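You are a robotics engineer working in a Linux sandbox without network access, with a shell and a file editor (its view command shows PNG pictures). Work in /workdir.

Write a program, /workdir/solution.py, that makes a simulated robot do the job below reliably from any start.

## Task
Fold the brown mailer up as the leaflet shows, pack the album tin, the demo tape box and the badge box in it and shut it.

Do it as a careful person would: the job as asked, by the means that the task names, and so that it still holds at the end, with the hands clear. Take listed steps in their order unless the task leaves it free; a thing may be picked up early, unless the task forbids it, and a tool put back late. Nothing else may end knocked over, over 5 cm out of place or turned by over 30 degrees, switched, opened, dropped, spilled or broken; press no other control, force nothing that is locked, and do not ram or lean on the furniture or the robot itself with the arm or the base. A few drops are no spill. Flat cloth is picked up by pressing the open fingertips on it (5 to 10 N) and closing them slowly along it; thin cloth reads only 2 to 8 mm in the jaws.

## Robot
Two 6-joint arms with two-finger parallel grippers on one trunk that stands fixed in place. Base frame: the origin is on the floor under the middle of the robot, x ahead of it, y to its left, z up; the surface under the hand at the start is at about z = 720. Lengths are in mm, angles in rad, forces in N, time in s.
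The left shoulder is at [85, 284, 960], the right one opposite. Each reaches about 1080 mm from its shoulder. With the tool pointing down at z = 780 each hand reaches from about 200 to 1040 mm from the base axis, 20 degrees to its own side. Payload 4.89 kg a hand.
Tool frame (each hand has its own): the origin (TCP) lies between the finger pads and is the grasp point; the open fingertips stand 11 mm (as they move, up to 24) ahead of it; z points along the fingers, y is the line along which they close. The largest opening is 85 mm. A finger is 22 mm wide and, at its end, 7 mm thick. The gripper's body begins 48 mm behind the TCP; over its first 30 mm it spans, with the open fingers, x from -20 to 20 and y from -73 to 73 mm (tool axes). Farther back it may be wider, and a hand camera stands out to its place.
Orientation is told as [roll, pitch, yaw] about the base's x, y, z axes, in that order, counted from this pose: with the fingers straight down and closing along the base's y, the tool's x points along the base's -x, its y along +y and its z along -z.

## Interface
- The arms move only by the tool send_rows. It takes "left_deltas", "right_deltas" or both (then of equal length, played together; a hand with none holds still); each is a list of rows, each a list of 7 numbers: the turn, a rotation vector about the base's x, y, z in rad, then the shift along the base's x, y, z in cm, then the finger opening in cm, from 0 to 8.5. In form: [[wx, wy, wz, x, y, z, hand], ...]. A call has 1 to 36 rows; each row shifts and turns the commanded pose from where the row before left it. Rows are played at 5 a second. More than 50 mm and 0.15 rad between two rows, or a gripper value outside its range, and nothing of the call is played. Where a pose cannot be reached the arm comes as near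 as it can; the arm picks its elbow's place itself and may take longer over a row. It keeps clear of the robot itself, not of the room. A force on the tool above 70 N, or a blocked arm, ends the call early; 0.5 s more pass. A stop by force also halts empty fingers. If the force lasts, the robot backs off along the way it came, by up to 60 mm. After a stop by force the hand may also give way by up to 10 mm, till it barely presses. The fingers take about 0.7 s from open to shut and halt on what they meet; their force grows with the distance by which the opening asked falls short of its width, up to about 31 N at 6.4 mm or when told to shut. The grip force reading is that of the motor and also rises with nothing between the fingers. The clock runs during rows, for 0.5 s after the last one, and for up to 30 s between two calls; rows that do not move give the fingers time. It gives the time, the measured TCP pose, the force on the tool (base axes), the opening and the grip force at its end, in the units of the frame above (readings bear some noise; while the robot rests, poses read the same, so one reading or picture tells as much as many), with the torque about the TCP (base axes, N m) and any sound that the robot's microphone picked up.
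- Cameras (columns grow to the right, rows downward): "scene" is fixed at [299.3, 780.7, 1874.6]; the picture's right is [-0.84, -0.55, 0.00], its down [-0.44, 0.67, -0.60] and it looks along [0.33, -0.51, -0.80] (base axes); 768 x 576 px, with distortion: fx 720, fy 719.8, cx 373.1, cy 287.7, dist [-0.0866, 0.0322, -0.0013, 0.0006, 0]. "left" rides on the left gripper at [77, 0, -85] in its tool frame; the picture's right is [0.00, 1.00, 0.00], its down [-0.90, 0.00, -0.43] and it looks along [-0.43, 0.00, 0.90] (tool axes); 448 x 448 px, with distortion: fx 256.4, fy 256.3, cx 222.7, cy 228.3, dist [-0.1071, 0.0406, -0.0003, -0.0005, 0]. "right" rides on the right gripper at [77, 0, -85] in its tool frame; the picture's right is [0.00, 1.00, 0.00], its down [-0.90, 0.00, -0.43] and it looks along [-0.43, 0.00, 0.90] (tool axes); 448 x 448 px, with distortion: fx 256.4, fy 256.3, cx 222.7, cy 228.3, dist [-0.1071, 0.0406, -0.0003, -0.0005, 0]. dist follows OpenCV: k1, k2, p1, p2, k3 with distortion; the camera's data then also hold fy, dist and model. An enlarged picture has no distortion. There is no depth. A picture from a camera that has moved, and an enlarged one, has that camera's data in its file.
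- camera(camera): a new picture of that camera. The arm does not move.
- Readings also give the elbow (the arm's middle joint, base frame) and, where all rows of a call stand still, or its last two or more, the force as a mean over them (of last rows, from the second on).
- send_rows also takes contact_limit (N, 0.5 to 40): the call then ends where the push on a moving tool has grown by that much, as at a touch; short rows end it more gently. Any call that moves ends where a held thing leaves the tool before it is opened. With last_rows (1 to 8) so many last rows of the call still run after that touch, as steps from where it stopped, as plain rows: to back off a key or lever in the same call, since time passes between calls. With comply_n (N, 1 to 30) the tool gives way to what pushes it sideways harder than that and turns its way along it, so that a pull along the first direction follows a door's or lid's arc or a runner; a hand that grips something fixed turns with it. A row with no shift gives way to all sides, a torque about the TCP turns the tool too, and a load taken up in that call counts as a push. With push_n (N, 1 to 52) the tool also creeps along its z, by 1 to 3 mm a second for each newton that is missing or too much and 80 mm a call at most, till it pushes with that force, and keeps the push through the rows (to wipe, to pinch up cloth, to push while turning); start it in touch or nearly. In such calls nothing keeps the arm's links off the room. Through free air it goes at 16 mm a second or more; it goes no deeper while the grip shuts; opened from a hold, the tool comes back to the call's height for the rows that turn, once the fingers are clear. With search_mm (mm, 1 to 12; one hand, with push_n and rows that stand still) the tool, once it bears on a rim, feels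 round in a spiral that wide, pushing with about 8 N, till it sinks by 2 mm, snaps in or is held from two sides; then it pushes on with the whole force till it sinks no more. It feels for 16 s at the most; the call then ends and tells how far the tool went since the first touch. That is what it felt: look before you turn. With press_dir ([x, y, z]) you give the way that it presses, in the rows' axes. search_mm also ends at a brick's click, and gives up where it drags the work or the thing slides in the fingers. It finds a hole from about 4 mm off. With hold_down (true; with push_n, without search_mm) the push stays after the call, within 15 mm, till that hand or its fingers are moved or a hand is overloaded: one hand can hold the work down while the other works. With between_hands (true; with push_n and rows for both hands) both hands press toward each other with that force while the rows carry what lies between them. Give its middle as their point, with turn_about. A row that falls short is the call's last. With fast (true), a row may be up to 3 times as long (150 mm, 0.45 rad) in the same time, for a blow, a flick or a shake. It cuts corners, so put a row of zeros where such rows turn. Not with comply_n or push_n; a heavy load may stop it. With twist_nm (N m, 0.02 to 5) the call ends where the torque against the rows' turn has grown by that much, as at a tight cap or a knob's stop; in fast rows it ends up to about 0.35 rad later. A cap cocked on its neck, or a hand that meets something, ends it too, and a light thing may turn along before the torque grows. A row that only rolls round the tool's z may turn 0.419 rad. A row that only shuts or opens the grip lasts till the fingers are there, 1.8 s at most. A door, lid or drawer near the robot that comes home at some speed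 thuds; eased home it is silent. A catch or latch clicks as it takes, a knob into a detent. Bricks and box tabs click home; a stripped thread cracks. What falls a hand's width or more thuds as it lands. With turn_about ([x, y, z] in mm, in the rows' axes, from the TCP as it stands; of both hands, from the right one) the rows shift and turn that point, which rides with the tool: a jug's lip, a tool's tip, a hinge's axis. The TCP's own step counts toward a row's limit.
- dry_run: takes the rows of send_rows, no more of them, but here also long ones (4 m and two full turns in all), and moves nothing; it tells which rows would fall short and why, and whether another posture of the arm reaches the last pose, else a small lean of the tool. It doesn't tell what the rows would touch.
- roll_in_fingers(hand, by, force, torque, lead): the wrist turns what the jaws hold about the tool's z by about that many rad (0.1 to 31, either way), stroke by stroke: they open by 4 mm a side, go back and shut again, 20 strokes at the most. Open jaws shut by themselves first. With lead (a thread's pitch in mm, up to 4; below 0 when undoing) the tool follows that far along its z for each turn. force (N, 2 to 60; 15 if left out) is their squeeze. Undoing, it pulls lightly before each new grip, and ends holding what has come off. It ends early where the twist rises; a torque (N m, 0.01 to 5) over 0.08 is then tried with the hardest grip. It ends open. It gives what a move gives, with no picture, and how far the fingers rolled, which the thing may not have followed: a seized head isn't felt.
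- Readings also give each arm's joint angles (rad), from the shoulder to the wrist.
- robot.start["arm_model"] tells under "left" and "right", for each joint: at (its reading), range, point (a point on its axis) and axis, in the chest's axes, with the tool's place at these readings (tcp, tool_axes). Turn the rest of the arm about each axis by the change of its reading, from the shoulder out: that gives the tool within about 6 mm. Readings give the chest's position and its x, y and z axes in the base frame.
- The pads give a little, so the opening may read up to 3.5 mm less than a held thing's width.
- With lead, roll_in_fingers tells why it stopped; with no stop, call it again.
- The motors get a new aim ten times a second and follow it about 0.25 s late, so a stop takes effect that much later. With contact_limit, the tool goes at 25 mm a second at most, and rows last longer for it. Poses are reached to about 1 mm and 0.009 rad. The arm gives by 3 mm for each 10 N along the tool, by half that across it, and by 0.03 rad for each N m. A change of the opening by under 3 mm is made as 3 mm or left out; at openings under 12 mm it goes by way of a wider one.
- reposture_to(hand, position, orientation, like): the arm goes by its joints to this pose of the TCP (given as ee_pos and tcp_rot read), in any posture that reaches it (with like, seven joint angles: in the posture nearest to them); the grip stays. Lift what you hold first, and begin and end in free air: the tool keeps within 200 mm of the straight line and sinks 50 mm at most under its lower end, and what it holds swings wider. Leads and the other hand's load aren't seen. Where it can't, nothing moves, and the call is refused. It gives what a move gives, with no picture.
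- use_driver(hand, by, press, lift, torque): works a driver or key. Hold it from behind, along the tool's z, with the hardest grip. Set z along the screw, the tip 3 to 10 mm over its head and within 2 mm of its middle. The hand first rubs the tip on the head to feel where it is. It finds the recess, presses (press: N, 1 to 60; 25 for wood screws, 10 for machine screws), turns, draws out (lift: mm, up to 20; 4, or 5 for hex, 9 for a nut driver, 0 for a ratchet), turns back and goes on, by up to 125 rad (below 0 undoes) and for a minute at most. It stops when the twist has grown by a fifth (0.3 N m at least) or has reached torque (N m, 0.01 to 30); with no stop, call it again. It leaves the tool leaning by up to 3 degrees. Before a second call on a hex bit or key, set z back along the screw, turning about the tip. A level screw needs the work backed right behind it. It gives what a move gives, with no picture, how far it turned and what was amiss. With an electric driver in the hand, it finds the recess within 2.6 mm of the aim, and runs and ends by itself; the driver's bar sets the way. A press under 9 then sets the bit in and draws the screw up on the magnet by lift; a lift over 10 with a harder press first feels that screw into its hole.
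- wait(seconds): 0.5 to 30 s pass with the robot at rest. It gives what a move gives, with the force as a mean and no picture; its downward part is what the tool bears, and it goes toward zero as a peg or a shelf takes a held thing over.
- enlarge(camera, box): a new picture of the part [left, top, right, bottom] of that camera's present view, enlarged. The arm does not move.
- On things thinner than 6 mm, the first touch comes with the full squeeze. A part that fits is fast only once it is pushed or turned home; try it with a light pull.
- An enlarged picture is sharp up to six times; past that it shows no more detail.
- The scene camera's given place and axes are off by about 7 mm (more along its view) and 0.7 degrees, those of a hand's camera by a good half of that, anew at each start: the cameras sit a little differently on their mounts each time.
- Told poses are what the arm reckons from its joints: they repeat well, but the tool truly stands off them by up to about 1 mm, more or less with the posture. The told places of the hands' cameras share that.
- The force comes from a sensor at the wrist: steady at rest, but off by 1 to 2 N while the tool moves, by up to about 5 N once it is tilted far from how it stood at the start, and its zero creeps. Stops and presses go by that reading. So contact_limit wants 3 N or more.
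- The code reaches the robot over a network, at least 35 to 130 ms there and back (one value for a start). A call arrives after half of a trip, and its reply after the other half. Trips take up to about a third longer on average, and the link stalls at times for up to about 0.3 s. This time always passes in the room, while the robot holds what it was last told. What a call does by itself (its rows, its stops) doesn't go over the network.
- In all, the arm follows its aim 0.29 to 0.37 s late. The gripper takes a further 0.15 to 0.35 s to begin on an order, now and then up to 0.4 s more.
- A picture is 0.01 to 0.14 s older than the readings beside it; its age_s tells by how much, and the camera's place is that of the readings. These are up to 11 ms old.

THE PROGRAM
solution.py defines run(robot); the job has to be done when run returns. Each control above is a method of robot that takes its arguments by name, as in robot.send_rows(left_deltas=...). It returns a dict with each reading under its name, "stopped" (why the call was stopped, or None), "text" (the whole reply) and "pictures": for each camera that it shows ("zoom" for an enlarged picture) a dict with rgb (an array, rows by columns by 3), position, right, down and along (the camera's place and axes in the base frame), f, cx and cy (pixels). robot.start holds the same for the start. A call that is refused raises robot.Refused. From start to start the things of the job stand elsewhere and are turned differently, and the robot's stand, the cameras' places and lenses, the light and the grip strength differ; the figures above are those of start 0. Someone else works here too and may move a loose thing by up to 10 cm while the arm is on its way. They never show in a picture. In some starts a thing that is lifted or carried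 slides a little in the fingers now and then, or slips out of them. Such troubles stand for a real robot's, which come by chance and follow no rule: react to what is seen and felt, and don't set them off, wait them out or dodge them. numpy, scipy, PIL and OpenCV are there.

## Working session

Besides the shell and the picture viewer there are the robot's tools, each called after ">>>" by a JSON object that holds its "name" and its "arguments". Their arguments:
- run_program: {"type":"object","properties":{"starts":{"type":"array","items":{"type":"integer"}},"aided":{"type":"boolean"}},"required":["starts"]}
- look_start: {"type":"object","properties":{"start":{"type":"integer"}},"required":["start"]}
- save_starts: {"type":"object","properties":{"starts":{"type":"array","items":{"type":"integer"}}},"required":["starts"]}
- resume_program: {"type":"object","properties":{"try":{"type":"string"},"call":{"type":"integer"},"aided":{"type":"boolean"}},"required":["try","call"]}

Start 0 reads:
t: 0.0
left_ee_pos: [521.7, 368.7, 987.8]
left_tcp_rot: [0.0, -0.002, -0.002]
left_wrist_force: [0.0, 0.0, 0.0]
left_moment: [0.0, 0.0, 0.0]
left_width: 85.3
left_finger_force: 0.1
left_joint angles: [-0.182, -0.037, 0.0, 2.014, 1.977, 1.571, -0.183]
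left_elbow: [46.2, 410.0, 1385.1]
right_ee_pos: [655.8, -144.3, 990.7]
right_tcp_rot: [0.0, 0.0, 0.0]
right_wrist_force: [0.0, 0.0, 0.0]
right_moment: [0.0, 0.0, 0.0]
right_width: 85.3
right_finger_force: 0.1
right_joint angles: [0.227, 0.408, 0.0, 1.466, 1.874, 1.571, 0.227]
right_elbow: [223.0, -374.9, 1349.8]
chest position: [-0.1, -0.1, 960.0]
chest axes: [[1.0, 0.0, 0.0], [0.0, 1.0, 0.0], [0.0, 0.0, 1.0]]
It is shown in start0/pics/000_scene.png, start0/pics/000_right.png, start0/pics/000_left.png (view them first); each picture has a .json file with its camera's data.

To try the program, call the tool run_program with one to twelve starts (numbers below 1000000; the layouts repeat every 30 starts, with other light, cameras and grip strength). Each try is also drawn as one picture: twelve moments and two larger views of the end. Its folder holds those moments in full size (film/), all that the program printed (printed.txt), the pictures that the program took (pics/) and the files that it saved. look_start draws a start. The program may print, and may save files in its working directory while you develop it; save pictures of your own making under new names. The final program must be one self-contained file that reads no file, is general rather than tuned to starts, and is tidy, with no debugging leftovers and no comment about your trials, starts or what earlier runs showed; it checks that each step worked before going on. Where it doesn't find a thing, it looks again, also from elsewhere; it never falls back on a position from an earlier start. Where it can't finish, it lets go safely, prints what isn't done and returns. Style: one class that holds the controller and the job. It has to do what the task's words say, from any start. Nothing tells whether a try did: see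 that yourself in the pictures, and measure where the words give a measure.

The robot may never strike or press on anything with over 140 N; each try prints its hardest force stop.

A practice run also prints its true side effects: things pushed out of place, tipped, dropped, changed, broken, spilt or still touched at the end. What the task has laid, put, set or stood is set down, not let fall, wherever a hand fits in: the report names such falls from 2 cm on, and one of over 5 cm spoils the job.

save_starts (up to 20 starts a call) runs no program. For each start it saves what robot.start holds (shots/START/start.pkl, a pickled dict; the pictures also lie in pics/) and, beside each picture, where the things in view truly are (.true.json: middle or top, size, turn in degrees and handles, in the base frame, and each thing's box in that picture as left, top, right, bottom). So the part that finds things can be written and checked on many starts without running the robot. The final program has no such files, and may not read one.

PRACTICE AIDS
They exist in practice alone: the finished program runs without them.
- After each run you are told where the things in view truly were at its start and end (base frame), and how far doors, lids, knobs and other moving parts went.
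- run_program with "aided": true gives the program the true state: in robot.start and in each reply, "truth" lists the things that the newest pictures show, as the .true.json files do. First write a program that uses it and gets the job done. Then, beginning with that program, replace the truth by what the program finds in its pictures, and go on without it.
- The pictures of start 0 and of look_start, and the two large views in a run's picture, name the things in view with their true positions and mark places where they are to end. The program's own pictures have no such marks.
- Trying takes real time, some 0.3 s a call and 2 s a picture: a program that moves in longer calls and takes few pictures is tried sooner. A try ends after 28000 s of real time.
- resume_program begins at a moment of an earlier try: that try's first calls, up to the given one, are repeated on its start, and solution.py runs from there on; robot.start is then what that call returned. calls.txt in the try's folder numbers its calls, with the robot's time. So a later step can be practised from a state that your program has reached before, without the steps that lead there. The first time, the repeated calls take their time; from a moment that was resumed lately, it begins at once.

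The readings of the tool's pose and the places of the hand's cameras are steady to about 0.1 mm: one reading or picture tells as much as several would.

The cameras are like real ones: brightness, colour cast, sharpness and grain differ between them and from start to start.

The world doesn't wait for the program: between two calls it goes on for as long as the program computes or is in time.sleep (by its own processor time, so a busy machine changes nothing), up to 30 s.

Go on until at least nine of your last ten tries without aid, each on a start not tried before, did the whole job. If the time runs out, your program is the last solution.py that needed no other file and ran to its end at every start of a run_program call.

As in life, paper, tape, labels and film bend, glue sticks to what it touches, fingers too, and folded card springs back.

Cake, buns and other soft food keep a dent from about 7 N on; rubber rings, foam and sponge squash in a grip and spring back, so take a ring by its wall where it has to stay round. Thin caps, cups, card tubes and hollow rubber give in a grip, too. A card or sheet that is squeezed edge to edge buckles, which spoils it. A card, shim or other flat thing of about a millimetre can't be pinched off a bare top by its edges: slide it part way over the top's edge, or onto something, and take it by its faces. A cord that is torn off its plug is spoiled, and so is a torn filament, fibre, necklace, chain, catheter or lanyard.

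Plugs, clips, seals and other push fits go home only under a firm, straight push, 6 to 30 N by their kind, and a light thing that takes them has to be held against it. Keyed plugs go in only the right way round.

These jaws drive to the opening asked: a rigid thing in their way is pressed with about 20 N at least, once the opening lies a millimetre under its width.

```bash
cd /workdir; ls -laR . | head -50; for f in start0/pics/*.json; do echo $f; cat $f; echo; done; nproc; free -g; python3 -V
```

```text
.:
total 16
drwxr-xr-x  4 agent agent 4096 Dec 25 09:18 .
drwxr-xr-x 22 root  root  4096 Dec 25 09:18 ..
drwxr-xr-x  2 agent agent 4096 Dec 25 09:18 pics
drwxr-xr-x  3 agent agent 4096 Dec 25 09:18 start0

./pics:
total 8
drwxr-xr-x 2 agent agent 4096 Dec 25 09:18 .
drwxr-xr-x 4 agent agent 4096 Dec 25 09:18 ..

./start0:
total 12
drwxr-xr-x 3 agent agent 4096 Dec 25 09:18 .
drwxr-xr-x 4 agent agent 4096 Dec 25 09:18 ..
drwxr-xr-x 2 agent agent 4096 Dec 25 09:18 pics

./start0/pics:
total 1408
drwxr-xr-x 2 agent agent   4096 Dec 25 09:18 .
drwxr-xr-x 3 agent agent   4096 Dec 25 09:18 ..
-rw-r--r-- 1 agent agent    273 Jan  1  1970 000_left.json
-rw-r--r-- 1 agent agent 369418 Jan  1  1970 000_left.png
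-rw-r--r-- 1 agent agent    274 Jan  1  1970 000_right.json
-rw-r--r-- 1 agent agent 288076 Jan  1  1970 000_right.png
-rw-r--r-- 1 agent agent    275 Jan  1  1970 000_scene.json
-rw-r--r-- 1 agent agent 756066 Jan  1  1970 000_scene.png
start0/pics/000_left.json
{"position": [444.5, 368.2, 1072.4], "right": [0.0009, 1.0, 0.0004], "down": [0.9025, -0.0009, 0.4307], "along": [0.4307, 0.0001, -0.9025], "f": 256.4, "cx": 222.7, "cy": 228.3, "fy": 256.3, "dist": [-0.1071, 0.0406, -0.0003, -0.0005, 0], "model": "radial", "age_s": 0.029}
start0/pics/000_right.json
{"position": [579.0, -144.8, 1074.9], "right": [-0.0011, 1.0, 0.0011], "down": [0.9034, 0.0005, 0.4288], "along": [0.4288, 0.0014, -0.9034], "f": 256.4, "cx": 222.7, "cy": 228.3, "fy": 256.3, "dist": [-0.1071, 0.0406, -0.0003, -0.0005, 0], "model": "radial", "age_s": 0.035}
start0/pics/000_scene.json
{"position": [299.3, 780.7, 1874.6], "right": [-0.8356, -0.5493, 0.0], "down": [-0.4376, 0.6657, -0.6045], "along": [0.332, -0.5051, -0.7966], "f": 720.0, "cx": 373.1, "cy": 287.7, "fy": 719.8, "dist": [-0.0866, 0.0322, -0.0013, 0.0006, 0], "model": "radial", "age_s": 0.042}
2
               total        used        free      shared  buff/cache   available
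Mem:               3           0           3           0           0           3
Swap:              0           0           0
Python 3.13.15
```

View /workdir/start0/pics/000_scene.png

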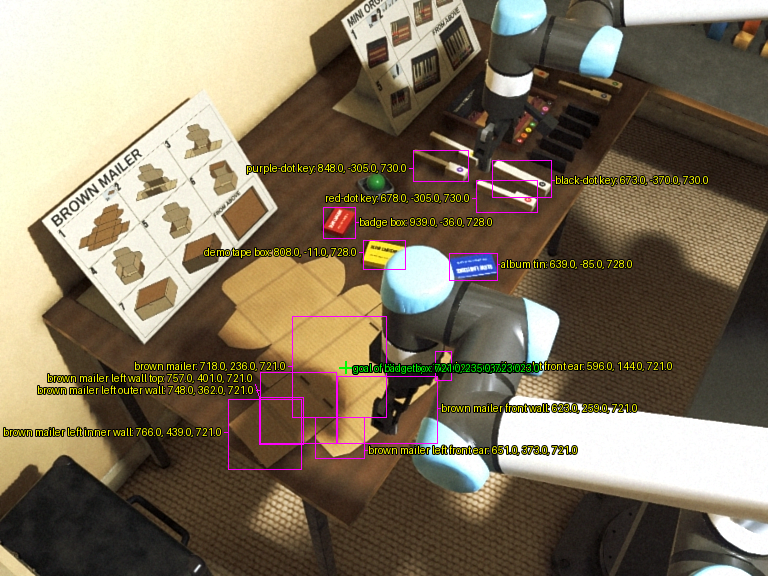

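View /workdir/start0/pics/000_right.png

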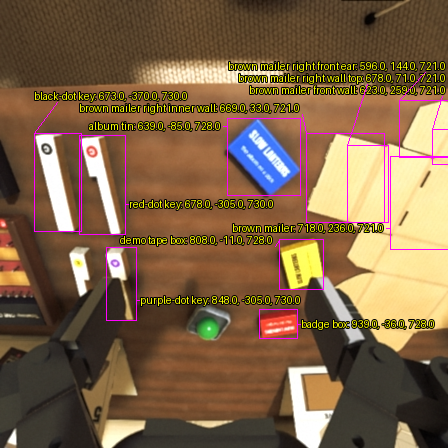

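View /workdir/start0/pics/000_left.png

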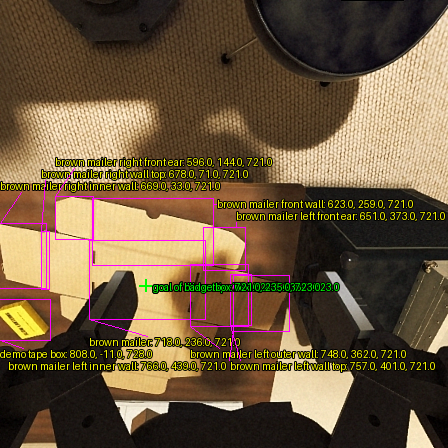

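>>> {"name": "save_starts", "arguments": {"starts": [0,1,2,3,4,5,6,7,8,9,10,11,12,13,14,15,16,17,18,19]}}

```text
shots/0: start.pkl, pics/000_scene.true.json, pics/000_right.true.json, pics/000_left.true.json
shots/1: start.pkl, pics/000_scene.true.json, pics/000_right.true.json, pics/000_left.true.json
shots/2: start.pkl, pics/000_scene.true.json, pics/000_right.true.json, pics/000_left.true.json
shots/3: start.pkl, pics/000_scene.true.json, pics/000_right.true.json, pics/000_left.true.json
shots/4: start.pkl, pics/000_scene.true.json, pics/000_right.true.json, pics/000_left.true.json
shots/5: start.pkl, pics/000_scene.true.json, pics/000_right.true.json, pics/000_left.true.json
shots/6: start.pkl, pics/000_scene.true.json, pics/000_right.true.json, pics/000_left.true.json
shots/7: start.pkl, pics/000_scene.true.json, pics/000_right.true.json, pics/000_left.true.json
shots/8: start.pkl, pics/000_scene.true.json, pics/000_right.true.json, pics/000_left.true.json
shots/9: start.pkl, pics/000_scene.true.json, pics/000_right.true.json, pics/000_left.true.json
shots/10: start.pkl, pics/000_scene.true.json, pics/000_right.true.json, pics/000_left.true.json
shots/11: start.pkl, pics/000_scene.true.json, pics/000_right.true.json, pics/000_left.true.json
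shots/12: start.pkl, pics/000_scene.true.json, pics/000_right.true.json, pics/000_left.true.json
shots/13: start.pkl, pics/000_scene.true.json, pics/000_right.true.json, pics/000_left.true.json
shots/14: start.pkl, pics/000_scene.true.json, pics/000_right.true.json, pics/000_left.true.json
shots/15: start.pkl, pics/000_scene.true.json, pics/000_right.true.json, pics/000_left.true.json
shots/16: start.pkl, pics/000_scene.true.json, pics/000_right.true.json, pics/000_left.true.json
shots/17: start.pkl, pics/000_scene.true.json, pics/000_right.true.json, pics/000_left.true.json
shots/18: start.pkl, pics/000_scene.true.json, pics/000_right.true.json, pics/000_left.true.json
shots/19: start.pkl, pics/000_scene.true.json, pics/000_right.true.json, pics/000_left.true.json
```

```bash
cd /workdir; cat > solution.py <<'EOF'
import numpy as np, pickle
from PIL import Image
def run(robot):
    s = robot.start
    for k,v in s.items():
        if k!='pictures': print(k, repr(v))
    print([m for m in dir(robot)])
    r = robot.enlarge(camera='scene', box=[30,80,290,350])
    print(r['text'])
    print({k:(v if k!='rgb' else v.shape) for k,v in r['pictures']['zoom'].items()})
    for i,b in enumerate([[60,170,170,280],[110,130,220,240],[160,90,270,200],[90,230,200,340],[170,160,280,270]]):
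        r = robot.enlarge(camera='scene', box=b)
EOF
```

```text
(no output)
```

>>> {"name": "run_program", "arguments": {"starts": [0], "aided": true}}

```text
start 0: the program ran to its end; ended at 1 s after 6 calls; force stops 0; side effects: none; picture: runs/002_start0/film.png
truly, at the start (base frame, mm): brown mailer middle [718.0, 236.0, 721.0], turned -103.0 degrees; album tin middle [639.0, -85.0, 728.0], turned 43.0 degrees; brown mailer inside top [721.0, 235.0, 723.0], turned -103.0 degrees; demo tape box middle [808.0, -11.0, 728.0], turned -162.0 degrees; badge box middle [939.0, -36.0, 728.0], turned -79.0 degrees; brown mailer left front ear middle [651.0, 373.0, 721.0], turned to -0.0 degrees (shut 90.0, open 0.0); red-dot key middle [678.0, -305.0, 730.0], turned -87.0 degrees; brown mailer front wall middle [623.0, 259.0, 721.0], turned to 0.0 degrees (shut 90.0, open 0.0); brown mailer right inner wall middle [669.0, 33.0, 721.0], turned to 0.0 degrees (shut 90.0, open 0.0); black-dot key middle [673.0, -370.0, 730.0], turned -92.0 degrees; brown mailer right wall top middle [678.0, 71.0, 721.0], turned to 0.0 degrees (shut 90.0, open 0.0); brown mailer left outer wall middle [748.0, 362.0, 721.0], turned to 0.0 degrees (shut 90.0, open 0.0); purple-dot key middle [848.0, -305.0, 730.0], turned -88.0 degrees; brown mailer right front ear middle [596.0, 144.0, 721.0], turned to -0.0 degrees (shut 90.0, open 0.0); brown mailer left wall top middle [757.0, 401.0, 721.0], turned to 0.0 degrees (shut 90.0, open 0.0); brown mailer left inner wall middle [766.0, 439.0, 721.0], turned to 0.0 degrees (shut 90.0, open 0.0)
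truly, at the end (base frame, mm): brown mailer middle [718.0, 236.0, 721.0], turned -103.0 degrees; album tin middle [639.0, -85.0, 728.0], turned 43.0 degrees; brown mailer inside top [721.0, 235.0, 723.0], turned -103.0 degrees; demo tape box middle [808.0, -11.0, 728.0], turned -162.0 degrees; badge box middle [939.0, -36.0, 728.0], turned -79.0 degrees; brown mailer left front ear middle [651.0, 373.0, 721.0], turned to -0.0 degrees (shut 90.0, open 0.0); red-dot key middle [678.0, -305.0, 730.0], turned -87.0 degrees; brown mailer front wall middle [623.0, 259.0, 721.0], turned to 0.0 degrees (shut 90.0, open 0.0); brown mailer right inner wall middle [669.0, 33.0, 721.0], turned to 0.0 degrees (shut 90.0, open 0.0); black-dot key middle [673.0, -370.0, 730.0], turned -92.0 degrees; brown mailer right wall top middle [678.0, 71.0, 721.0], turned to 0.0 degrees (shut 90.0, open 0.0); brown mailer left outer wall middle [748.0, 362.0, 721.0], turned to 0.0 degrees (shut 90.0, open 0.0); purple-dot key middle [848.0, -305.0, 730.0], turned -88.0 degrees; brown mailer right front ear middle [596.0, 144.0, 721.0], turned to -0.0 degrees (shut 90.0, open 0.0); brown mailer left wall top middle [757.0, 401.0, 721.0], turned to 0.0 degrees (shut 90.0, open 0.0); brown mailer left inner wall middle [766.0, 439.0, 721.0], turned to 0.0 degrees (shut 90.0, open 0.0)
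truly, parts that move: brown mailer left front ear turns from 90 (shut) to 0 (open) degrees: -0 at the start, -0 to -0 on the way, -0 at the end; brown mailer front wall turns from 90 (shut) to 0 (open) degrees: 0 at the start, 0 to 0 on the way, 0 at the end; brown mailer right inner wall turns from 90 (shut) to 0 (open) degrees: 0 at the start, 0 to 0 on the way, 0 at the end; brown mailer right wall top turns from 90 (shut) to 0 (open) degrees: 0 at the start, 0 to 0 on the way, 0 at the end; brown mailer left outer wall turns from 90 (shut) to 0 (open) degrees: 0 at the start, 0 to 0 on the way, 0 at the end; brown mailer right front ear turns from 90 (shut) to 0 (open) degrees: -0 at the start, -0 to -0 on the way, -0 at the end; brown mailer left wall top turns from 90 (shut) to 0 (open) degrees: 0 at the start, 0 to 0 on the way, 0 at the end; brown mailer left inner wall turns from 90 (shut) to 0 (open) degrees: 0 at the start, 0 to 0 on the way, 0 at the end
t_open': [90.0, 0.0]}, {'name': 'brown mailer left inner wall', 'centre': [766.0, 439.0, 721.0], 'handles': [[773.0, 467.0, 721.0]], 'moves': 'turns', 'axis': [0.97, -0.23, 0.0], 'pivot': [758.0, 404.0, 721.0], 'now': 0.0, 'shut_open': [90.0, 0.0]}]
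arm_model {'left': {'at': [-0.18186, -0.03665, 0.0, 2.01359, 1.97798, 1.57027, -0.18326], 'range': [[-2.96706, 2.96706], [-1.65806, 1.95477], [0.0, 0.0], [0.03491, 2.86234], [-1.15192, 4.76475], [-2.96706, 2.96706], [-3.05433, 3.05433]], 'point': [[60.0, 420.0, 0.0], [85.0, 284.3, 0.0], [85.0, 284.3, 0.0], [45.9, 410.3, 424.7], [400.1, 475.4, 269.9], [423.1, 350.5, 269.9], [521.5, 368.6, 170.0]], 'axis': [[0.0, 0.0, -1.0], [-0.1809, 0.9835, 0.0], [0.0, 0.0, 0.0], [-0.1809, 0.9835, 0.0], [0.1809, -0.9835, 0.0], [0.9835, 0.1809, 0.001], [-0.0011, 0.0003, 1.0]], 'slides': [False, False, False, False, False, False, False], 'tcp': [521.7, 368.6, 27.9], 'tool_axes': [[-1.0, 0.0014, -0.0011], [0.0014, 1.0, -0.0003], [0.0011, -0.0003, -1.0]]}, 'right': {'at': [0.22742, 0.40788, 0.0, 1.4666, 1.87379, 1.57027, 0.22707], 'range': [[-2.96706, 2.96706], [-1.65806, 1.95477], [0.0, 0.0], [0.03491, 2.86234], [-1.15192, 4.76475], [-2.96706, 2.96706], [-3.05433, 3.05433]], 'point': [[60.0, -420.0, 0.0], [28.9, -285.6, 0.0], [28.9, -285.6, 0.0], [222.6, -375.2, 390.1], [587.1, -290.9, 272.9], [558.5, -167.1, 272.9], [655.8, -144.6, 172.9]], 'axis': [[0.0, 0.0, 1.0], [-0.2254, 0.9743, 0.0], [0.0, 0.0, 0.0], [-0.2254, 0.9743, 0.0], [0.2254, -0.9743, 0.0], [-0.9743, -0.2254, 0.0007], [-0.0008, 0.0004, -1.0]], 'slides': [False, False, False, False, False, False, False], 'tcp': [655.7, -144.5, 30.8], 'tool_axes': [[-1.0, -0.0003, 0.0008], [-0.0003, 1.0, 0.0004], [-0.0008, 0.0004, -1.0]]}}
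['Refused', '__class__', '__delattr__', '__dict__', '__dir__', '__doc__', '__eq__', '__firstlineno__', '__format__', '__ge__', '__getattr__', '__getattribute__', '__getstate__', '__gt__', '__hash__', '__init__', '__init_subclass__', '__le__', '__lt__', '__module__', '__ne__', '__new__', '__reduce__', '__reduce_ex__', '__repr__', '__setattr__', '__sizeof__', '__static_attributes__', '__str__', '__subclasshook__', '__weakref__', '_answer', '_n', 'start']
2.08 times; it has an f, cx and cy of its own
{'position': array([ 299.3,  780.7, 1874.6]), 'right': array([-0.8356, -0.5493,  0.    ]), 'down': array([-0.4376,  0.6657, -0.6045]), 'along': array([ 0.332 , -0.5051, -0.7966]), 'f': 1499.8, 'cx': 837.2, 'cy': 442.9, 'age_s': 0.022, 'rgb': (576, 768, 3)}
```

```bash
cd /workdir; ls -R runs | head -50; cat runs/002_start0/printed.txt | cut -c1-6000; cat runs/002_start0/calls.txt; python3 - <<'EOF'
import json
for c in ['scene','left','right']:
    print(c)
    d=json.load(open(f'shots/0/pics/000_{c}.true.json'))
    for x in (d if isinstance(d,list) else d.items()): print(x)
EOF
```

```text
runs:
002_start0

runs/002_start0:
calls.txt
film
film.png
pics
printed.txt
solution.py

runs/002_start0/film:
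00_0s.png
01_0s.png
02_0s.png
03_0s.png
04_0s.png
05_0s.png
06_1s.png
07_1s.png
08_1s.png
09_1s.png
10_1s.png
11_1s.png

runs/002_start0/pics:
000_left.json
000_left.png
000_right.json
000_right.png
000_scene.json
000_scene.png
001_zoom.json
001_zoom.png
002_zoom.json
002_zoom.png
003_zoom.json
003_zoom.png
004_zoom.json
004_zoom.png
005_zoom.json
005_zoom.png
006_zoom.json
006_zoom.png
stopped None
text 't: 0.0\nleft_ee_pos: [521.7, 368.7, 987.8]\nleft_tcp_rot: [0.0, -0.002, -0.002]\nleft_wrist_force: [0.0, 0.0, 0.0]\nleft_moment: [0.0, 0.0, 0.0]\nleft_width: 85.3\nleft_finger_force: 0.1\nleft_joint angles: [-0.182, -0.037, 0.0, 2.014, 1.977, 1.571, -0.183]\nleft_elbow: [46.2, 410.0, 1385.1]\nright_ee_pos: [655.8, -144.3, 990.7]\nright_tcp_rot: [0.0, 0.0, 0.0]\nright_wrist_force: [0.0, 0.0, 0.0]\nright_moment: [0.0, 0.0, 0.0]\nright_width: 85.3\nright_finger_force: 0.1\nright_joint angles: [0.227, 0.408, 0.0, 1.466, 1.874, 1.571, 0.227]\nright_elbow: [223.0, -374.9, 1349.8]\nchest position: [-0.1, -0.1, 960.0]\nchest axes: [[1.0, 0.0, 0.0], [0.0, 1.0, 0.0], [0.0, 0.0, 1.0]]'
t 0.0
left_ee_pos [521.7, 368.7, 987.8]
left_tcp_rot [0.0, -0.002, -0.002]
left_wrist_force [0.0, 0.0, 0.0]
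left_moment [0.0, 0.0, 0.0]
left_width 85.3
left_finger_force 0.1
left_joint angles [-0.182, -0.037, 0.0, 2.014, 1.977, 1.571, -0.183]
left_elbow [46.2, 410.0, 1385.1]
right_ee_pos [655.8, -144.3, 990.7]
right_tcp_rot [0.0, 0.0, 0.0]
right_wrist_force [0.0, 0.0, 0.0]
right_moment [0.0, 0.0, 0.0]
right_width 85.3
right_finger_force 0.1
right_joint angles [0.227, 0.408, 0.0, 1.466, 1.874, 1.571, 0.227]
right_elbow [223.0, -374.9, 1349.8]
chest position [-0.1, -0.1, 960.0]
chest axes [[1.0, 0.0, 0.0], [0.0, 1.0, 0.0], [0.0, 0.0, 1.0]]
truth [{'name': 'brown mailer', 'centre': [718.0, 236.0, 721.0], 'size': [186.0, 123.0, 3.0], 'yaw': -103.0, 'tilt': 0, 'foot_top_z': [720.0, 723.0]}, {'name': 'album tin', 'centre': [639.0, -85.0, 728.0], 'size': [89.0, 53.0, 16.0], 'yaw': 43.0, 'tilt': 0, 'foot_top_z': [720.0, 736.0]}, {'name': 'brown mailer inside', 'top': [721.0, 235.0, 723.0], 'size': [142.0, 96.0], 'yaw': -103.0}, {'name': 'demo tape box', 'centre': [808.0, -11.0, 728.0], 'size': [75.0, 56.0, 16.0], 'yaw': -162.0, 'tilt': 0, 'foot_top_z': [720.0, 736.0]}, {'name': 'badge box', 'centre': [939.0, -36.0, 728.0], 'size': [66.0, 46.0, 16.0], 'yaw': -79.0, 'tilt': 0, 'foot_top_z': [720.0, 736.0]}, {'name': 'brown mailer left front ear', 'centre': [651.0, 373.0, 721.0], 'handles': [[660.0, 393.0, 721.0]], 'moves': 'turns', 'axis': [0.97, -0.23, 0.0], 'pivot': [642.0, 346.0, 721.0], 'now': -0.0, 'shut_open': [90.0, 0.0]}, {'name': 'red-dot key', 'centre': [678.0, -305.0, 730.0], 'size': [22.0, 135.0, 21.0], 'yaw': -87.0, 'tilt': 0, 'foot_top_z': [720.0, 741.0]}, {'name': 'brown mailer front wall', 'centre': [623.0, 259.0, 721.0], 'moves': 'turns', 'axis': [0.23, 0.97, 0.0], 'pivot': [658.0, 250.0, 721.0], 'now': 0.0, 'shut_open': [90.0, 0.0]}, {'name': 'brown mailer right inner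 wall', 'centre': [669.0, 33.0, 721.0], 'handles': [[662.0, 5.0, 721.0]], 'moves': 'turns', 'axis': [-0.97, 0.23, 0.0], 'pivot': [677.0, 68.0, 721.0], 'now': 0.0, 'shut_open': [90.0, 0.0]}, {'name': 'black-dot key', 'centre': [673.0, -370.0, 730.0], 'size': [23.0, 135.0, 21.0], 'yaw': -92.0, 'tilt': 0, 'foot_top_z': [720.0, 741.0]}, {'name': 'brown mailer right wall top', 'centre': [678.0, 71.0, 721.0], 'moves': 'turns', 'axis': [-0.97, 0.23, 0.0], 'pivot': [679.0, 74.0, 721.0], 'now': 0.0, 'shut_open': [90.0, 0.0]}, {'name': 'brown mailer left outer wall', 'centre': [748.0, 362.0, 721.0], 'moves': 'turns', 'axis': [0.97, -0.23, 0.0], 'pivot': [739.0, 327.0, 721.0], 'now': 0.0, 'shut_open': [90.0, 0.0]}, {'name': 'purple-dot key', 'centre': [848.0, -305.0, 730.0], 'size': [22.0, 135.0, 21.0], 'yaw': -88.0, 'tilt': 0, 'foot_top_z': [720.0, 741.0]}, {'name': 'brown mailer right front ear', 'centre': [596.0, 144.0, 721.0], 'handles': [[595.0, 122.0, 721.0]], 'moves': 'turns', 'axis': [-0.97, 0.23, 0.0], 'pivot': [601.0, 171.0, 721.0], 'now': -0.0, 'shut_open': [90.0, 0.0]}, {'name': 'brown mailer left wall top', 'centre': [757.0, 401.0, 721.0], 'moves': 'turns', 'axis': [0.97, -0.23, 0.0], 'pivot': [756.0, 398.0, 721.0], 'now': 0.0, 'shut_open': [90.0, 0.0]}, {'name': 'brown mailer left inner wall', 'centre': [766.0, 439.0, 721.0], 'handles': [[773.0, 467.0, 721.0]], 'moves': 'turns', 'axis': [0.97, -0.23, 0.0], 'pivot': [758.0, 404.0, 721.0], 'now': 0.0, 'shut_open': [90.0, 0.0]}]
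arm_model {'left': {'at': [-0.18186, -0.03665, 0.0, 2.01359, 1.97798, 1.57027, -0.18326], 'range': [[-2.96706, 2.96706], [-1.65806, 1.95477], [0.0, 0.0], [0.03491, 2.86234], [-1.15192, 4.76475], [-2.96706, 2.96706], [-3.05433, 3.05433]], 'point': [[60.0, 420.0, 0.0], [85.0, 284.3, 0.0], [85.0, 284.3, 0.0], [45.9, 410.3, 424.7], [400.1, 475.4, 269.9], [423.1, 350.5, 269.9], [521.5, 368.6, 170.0]], 'axis': [[0.0, 0.0, -1.0], [-0.1809, 0.9835, 0.0], [0.0, 0.0, 0.0], [-0.1809, 0.9835, 0.0], [0.1809, -0.9835, 0.0], [0.9835, 0.1809, 0.001], [-0.0011, 0.0003, 1.0]], 'slides': [False, False, False, False, False, False, False], 'tcp': [521.7, 368.6, 27.9], 'tool_axes': [[-1.0, 0.0014, -0.0011], [0.0014, 1.0, -0.0003], [0.0011, -0.0003, -1.0]]}, 'right': {'at': [0.22742, 0.40788, 0.0, 1.4666, 1.87379, 1.57027, 0.22707], 'range': [[-2.96706, 2.96706], [-1.65806, 1.95477], [0.0, 0.0], [0.03491, 2.86234], [-1.15192, 4.76475], [-2.96706, 2.96706], [-3.05433, 3.05433]], 'point': [[60.0, -420.0, 0.0], [28.9, -285.6, 0.0], [28.9, -285.6, 0.0], [222.6, -375.2, 390.1], [587.1, -290.9, 272.9], [558.5, -167.1, 272.9], [655.8, -144.6, 172.9]], 'axis': [[0.0, 0.0, 1.0], [-0.2254, 0.9743, 0.0], [0.0, 0.0, 0.0], [-0.2254, 0.9743, 0.0], [0.2254, -0.9743, 0.0], [-0.9743, -0.2254, 0.0007], [-0.0008, 0.0004, -1.0]], 'slides': [False, False, False, False, False, False, False], 'tcp': [655.7, -144.5, 30.8], 'tool_axes': [[-1.0, -0.0003, 0.0008], [-0.0003, 1.0, 0.0004], [-0.0008, 0.0004, -1.0]]}}
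['Refused', '__class__', '__delattr__', '__dict__', '__dir__', '__doc__', '__eq__', '__firstlineno__', '__format__', '__ge__', '__getattr__', '__getattribute__', '__getstate__', '__gt__', '__hash__', '__init__', '__init_subclass__', '__le__', '__lt__', '__module__', '__ne__', '__new__', '__reduce__', '__reduce_ex__', '__repr__', '__setattr__', '__sizeof__', '__static_attributes__', '__str__', '__subclasshook__', '__weakref__', '_answer', '_n', 'start']
2.08 times; it has an f, cx and cy of its own
{'position': array([ 299.3,  780.7, 1874.6]), 'right': array([-0.8356, -0.5493,  0.    ]), 'down': array([-0.4376,  0.6657, -0.6045]), 'along': array([ 0.332 , -0.5051, -0.7966]), 'f': 1499.8, 'cx': 837.2, 'cy': 442.9, 'age_s': 0.022, 'rgb': (576, 768, 3)}
1 0.1 s enlarge
2 0.2 s enlarge
3 0.3 s enlarge
4 0.4 s enlarge
5 0.5 s enlarge
6 0.6 s enlarge
scene
('time_s', 0.0)
('things', [{'name': 'brown mailer', 'centre': [718.0, 236.0, 721.0], 'size': [186.0, 123.0, 3.0], 'yaw': -103.0, 'tilt': 0, 'foot_top_z': [720.0, 723.0], 'box': [292, 316, 386, 417]}, {'name': 'album tin', 'centre': [639.0, -85.0, 728.0], 'size': [89.0, 53.0, 16.0], 'yaw': 43.0, 'tilt': 0, 'foot_top_z': [720.0, 736.0], 'box': [449, 253, 497, 280]}, {'name': 'brown mailer inside', 'top': [721.0, 235.0, 723.0], 'size': [142.0, 96.0], 'yaw': -103.0}, {'name': 'demo tape box', 'centre': [808.0, -11.0, 728.0], 'size': [75.0, 56.0, 16.0], 'yaw': -162.0, 'tilt': 0, 'foot_top_z': [720.0, 736.0], 'box': [363, 240, 405, 269]}, {'name': 'badge box', 'centre': [939.0, -36.0, 728.0], 'size': [66.0, 46.0, 16.0], 'yaw': -79.0, 'tilt': 0, 'foot_top_z': [720.0, 736.0], 'box': [323, 207, 355, 238]}, {'name': 'brown mailer left front ear', 'centre': [651.0, 373.0, 721.0], 'handles': [[660.0, 393.0, 721.0]], 'moves': 'turns', 'axis':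 [0.97, -0.23, 0.0], 'pivot': [642.0, 346.0, 721.0], 'now': -0.0, 'shut_open': [90.0, 0.0], 'box': [315, 417, 364, 458]}, {'name': 'red-dot key', 'centre': [678.0, -305.0, 730.0], 'size': [22.0, 135.0, 21.0], 'yaw': -87.0, 'tilt': 0, 'foot_top_z': [720.0, 741.0], 'box': [476, 180, 537, 212]}, {'name': 'brown mailer front wall', 'centre': [623.0, 259.0, 721.0], 'moves': 'turns', 'axis': [0.23, 0.97, 0.0], 'pivot': [658.0, 250.0, 721.0], 'now': 0.0, 'shut_open': [90.0, 0.0], 'box': [337, 376, 437, 443]}, {'name': 'brown mailer right inner wall', 'centre': [669.0, 33.0, 721.0], 'handles': [[662.0, 5.0, 721.0]], 'moves': 'turns', 'axis': [-0.97, 0.23, 0.0], 'pivot': [677.0, 68.0, 721.0], 'now': 0.0, 'shut_open': [90.0, 0.0]}, {'name': 'black-dot key', 'centre': [673.0, -370.0, 730.0], 'size': [23.0, 135.0, 21.0], 'yaw': -92.0, 'tilt': 0, 'foot_top_z': [720.0, 741.0], 'box': [492, 160, 551, 197]}, {'name': 'brown mailer right wall top', 'centre': [678.0, 71.0, 721.0], 'moves': 'turns', 'axis': [-0.97, 0.23, 0.0], 'pivot': [679.0, 74.0, 721.0], 'now': 0.0, 'shut_open': [90.0, 0.0]}, {'name': 'brown mailer left outer wall', 'centre': [748.0, 362.0, 721.0], 'moves': 'turns', 'axis': [0.97, -0.23, 0.0], 'pivot': [739.0, 327.0, 721.0], 'now': 0.0, 'shut_open': [90.0, 0.0], 'box': [260, 372, 336, 443]}, {'name': 'purple-dot key', 'centre': [848.0, -305.0, 730.0], 'size': [22.0, 135.0, 21.0], 'yaw': -88.0, 'tilt': 0, 'foot_top_z': [720.0, 741.0], 'box': [413, 150, 468, 181]}, {'name': 'brown mailer right front ear', 'centre': [596.0, 144.0, 721.0], 'handles': [[595.0, 122.0, 721.0]], 'moves': 'turns', 'axis': [-0.97, 0.23, 0.0], 'pivot': [601.0, 171.0, 721.0], 'now': -0.0, 'shut_open': [90.0, 0.0], 'box': [435, 351, 451, 380]}, {'name': 'brown mailer left wall top', 'centre': [757.0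, 401.0, 721.0], 'moves': 'turns', 'axis': [0.97, -0.23, 0.0], 'pivot': [756.0, 398.0, 721.0], 'now': 0.0, 'shut_open': [90.0, 0.0], 'box': [259, 397, 303, 444]}, {'name': 'brown mailer left inner wall', 'centre': [766.0, 439.0, 721.0], 'handles': [[773.0, 467.0, 721.0]], 'moves': 'turns', 'axis': [0.97, -0.23, 0.0], 'pivot': [758.0, 404.0, 721.0], 'now': 0.0, 'shut_open': [90.0, 0.0], 'box': [228, 399, 301, 469]}])
left
('time_s', 0.0)
('things', [{'name': 'brown mailer', 'centre': [718.0, 236.0, 721.0], 'size': [186.0, 123.0, 3.0], 'yaw': -103.0, 'tilt': 0, 'foot_top_z': [720.0, 723.0], 'box': [89, 240, 205, 319]}, {'name': 'album tin', 'centre': [639.0, -85.0, 728.0], 'size': [89.0, 53.0, 16.0], 'yaw': 43.0, 'tilt': 0, 'foot_top_z': [720.0, 736.0]}, {'name': 'brown mailer inside', 'top': [721.0, 235.0, 723.0], 'size': [142.0, 96.0], 'yaw': -103.0}, {'name': 'demo tape box', 'centre': [808.0, -11.0, 728.0], 'size': [75.0, 56.0, 16.0], 'yaw': -162.0, 'tilt': 0, 'foot_top_z': [720.0, 736.0], 'box': [-4, 299, 50, 340]}, {'name': 'badge box', 'centre': [939.0, -36.0, 728.0], 'size': [66.0, 46.0, 16.0], 'yaw': -79.0, 'tilt': 0, 'foot_top_z': [720.0, 736.0]}, {'name': 'brown mailer left front ear', 'centre': [651.0, 373.0, 721.0], 'handles': [[660.0, 393.0, 721.0]], 'moves': 'turns', 'axis': [0.97, -0.23, 0.0], 'pivot': [642.0, 346.0, 721.0], 'now': -0.0, 'shut_open': [90.0, 0.0], 'box': [203, 227, 245, 270]}, {'name': 'red-dot key', 'centre': [678.0, -305.0, 730.0], 'size': [22.0, 135.0, 21.0], 'yaw': -87.0, 'tilt': 0, 'foot_top_z': [720.0, 741.0]}, {'name': 'brown mailer front wall', 'centre': [623.0, 259.0, 721.0], 'moves': 'turns', 'axis': [0.23, 0.97, 0.0], 'pivot': [658.0, 250.0, 721.0], 'now': 0.0, 'shut_open': [90.0, 0.0], 'box': [92, 198, 213, 265]}, {'name': 'brown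 mailer right inner wall', 'centre': [669.0, 33.0, 721.0], 'handles': [[662.0, 5.0, 721.0]], 'moves': 'turns', 'axis': [-0.97, 0.23, 0.0], 'pivot': [677.0, 68.0, 721.0], 'now': 0.0, 'shut_open': [90.0, 0.0], 'box': [-4, 223, 46, 288]}, {'name': 'black-dot key', 'centre': [673.0, -370.0, 730.0], 'size': [23.0, 135.0, 21.0], 'yaw': -92.0, 'tilt': 0, 'foot_top_z': [720.0, 741.0]}, {'name': 'brown mailer right wall top', 'centre': [678.0, 71.0, 721.0], 'moves': 'turns', 'axis': [-0.97, 0.23, 0.0], 'pivot': [679.0, 74.0, 721.0], 'now': 0.0, 'shut_open': [90.0, 0.0], 'box': [41, 231, 49, 289]}, {'name': 'brown mailer left outer wall', 'centre': [748.0, 362.0, 721.0], 'moves': 'turns', 'axis': [0.97, -0.23, 0.0], 'pivot': [739.0, 327.0, 721.0], 'now': 0.0, 'shut_open': [90.0, 0.0], 'box': [190, 264, 248, 326]}, {'name': 'purple-dot key', 'centre': [848.0, -305.0, 730.0], 'size': [22.0, 135.0, 21.0], 'yaw': -88.0, 'tilt': 0, 'foot_top_z': [720.0, 741.0]}, {'name': 'brown mailer right front ear', 'centre': [596.0, 144.0, 721.0], 'handles': [[595.0, 122.0, 721.0]], 'moves': 'turns', 'axis': [-0.97, 0.23, 0.0], 'pivot': [601.0, 171.0, 721.0], 'now': -0.0, 'shut_open': [90.0, 0.0], 'box': [55, 196, 93, 239]}, {'name': 'brown mailer left wall top', 'centre': [757.0, 401.0, 721.0], 'moves': 'turns', 'axis': [0.97, -0.23, 0.0], 'pivot': [756.0, 398.0, 721.0], 'now': 0.0, 'shut_open': [90.0, 0.0], 'box': [230, 274, 251, 325]}, {'name': 'brown mailer left inner wall', 'centre': [766.0, 439.0, 721.0], 'handles': [[773.0, 467.0, 721.0]], 'moves': 'turns', 'axis': [0.97, -0.23, 0.0], 'pivot': [758.0, 404.0, 721.0], 'now': 0.0, 'shut_open': [90.0, 0.0], 'box': [233, 275, 289, 331]}])
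right
('time_s', 0.0)
('things', [{'name': 'brown mailer', 'centre': [718.0, 236.0, 721.0], 'size': [186.0, 123.0, 3.0], 'yaw': -103.0, 'tilt': 0, 'foot_top_z': [720.0, 723.0], 'box': [390, 156, 452, 249]}, {'name': 'album tin', 'centre': [639.0, -85.0, 728.0], 'size': [89.0, 53.0, 16.0], 'yaw': 43.0, 'tilt': 0, 'foot_top_z': [720.0, 736.0], 'box': [227, 118, 300, 195]}, {'name': 'brown mailer inside', 'top': [721.0, 235.0, 723.0], 'size': [142.0, 96.0], 'yaw': -103.0}, {'name': 'demo tape box', 'centre': [808.0, -11.0, 728.0], 'size': [75.0, 56.0, 16.0], 'yaw': -162.0, 'tilt': 0, 'foot_top_z': [720.0, 736.0], 'box': [279, 239, 323, 289]}, {'name': 'badge box', 'centre': [939.0, -36.0, 728.0], 'size': [66.0, 46.0, 16.0], 'yaw': -79.0, 'tilt': 0, 'foot_top_z': [720.0, 736.0], 'box': [259, 309, 297, 338]}, {'name': 'brown mailer left front ear', 'centre': [651.0, 373.0, 721.0], 'handles': [[660.0, 393.0, 721.0]], 'moves': 'turns', 'axis': [0.97, -0.23, 0.0], 'pivot': [642.0, 346.0, 721.0], 'now': -0.0, 'shut_open': [90.0, 0.0]}, {'name': 'red-dot key', 'centre': [678.0, -305.0, 730.0], 'size': [22.0, 135.0, 21.0], 'yaw': -87.0, 'tilt': 0, 'foot_top_z': [720.0, 741.0], 'box': [79, 135, 125, 234]}, {'name': 'brown mailer front wall', 'centre': [623.0, 259.0, 721.0], 'moves': 'turns', 'axis': [0.23, 0.97, 0.0], 'pivot': [658.0, 250.0, 721.0], 'now': 0.0, 'shut_open': [90.0, 0.0], 'box': [432, 129, 452, 164]}, {'name': 'brown mailer right inner wall', 'centre': [669.0, 33.0, 721.0], 'handles': [[662.0, 5.0, 721.0]], 'moves': 'turns', 'axis': [-0.97, 0.23, 0.0], 'pivot': [677.0, 68.0, 721.0], 'now': 0.0, 'shut_open': [90.0, 0.0], 'box': [306, 133, 384, 222]}, {'name': 'black-dot key', 'centre': [673.0, -370.0, 730.0], 'size': [23.0, 135.0, 21.0], 'yaw': -92.0, 'tilt': 0, 'foot_top_z':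 [720.0, 741.0], 'box': [34, 133, 81, 231]}, {'name': 'brown mailer right wall top', 'centre': [678.0, 71.0, 721.0], 'moves': 'turns', 'axis': [-0.97, 0.23, 0.0], 'pivot': [679.0, 74.0, 721.0], 'now': 0.0, 'shut_open': [90.0, 0.0], 'box': [347, 145, 388, 222]}, {'name': 'brown mailer left outer wall', 'centre': [748.0, 362.0, 721.0], 'moves': 'turns', 'axis': [0.97, -0.23, 0.0], 'pivot': [739.0, 327.0, 721.0], 'now': 0.0, 'shut_open': [90.0, 0.0]}, {'name': 'purple-dot key', 'centre': [848.0, -305.0, 730.0], 'size': [22.0, 135.0, 21.0], 'yaw': -88.0, 'tilt': 0, 'foot_top_z': [720.0, 741.0], 'box': [106, 247, 136, 320]}, {'name': 'brown mailer right front ear', 'centre': [596.0, 144.0, 721.0], 'handles': [[595.0, 122.0, 721.0]], 'moves': 'turns', 'axis': [-0.97, 0.23, 0.0], 'pivot': [601.0, 171.0, 721.0], 'now': -0.0, 'shut_open': [90.0, 0.0], 'box': [399, 100, 451, 157]}, {'name': 'brown mailer left wall top', 'centre': [757.0, 401.0, 721.0], 'moves': 'turns', 'axis': [0.97, -0.23, 0.0], 'pivot': [756.0, 398.0, 721.0], 'now': 0.0, 'shut_open': [90.0, 0.0]}, {'name': 'brown mailer left inner wall', 'centre': [766.0, 439.0, 721.0], 'handles': [[773.0, 467.0, 721.0]], 'moves': 'turns', 'axis': [0.97, -0.23, 0.0], 'pivot': [758.0, 404.0, 721.0], 'now': 0.0, 'shut_open': [90.0, 0.0]}])
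```

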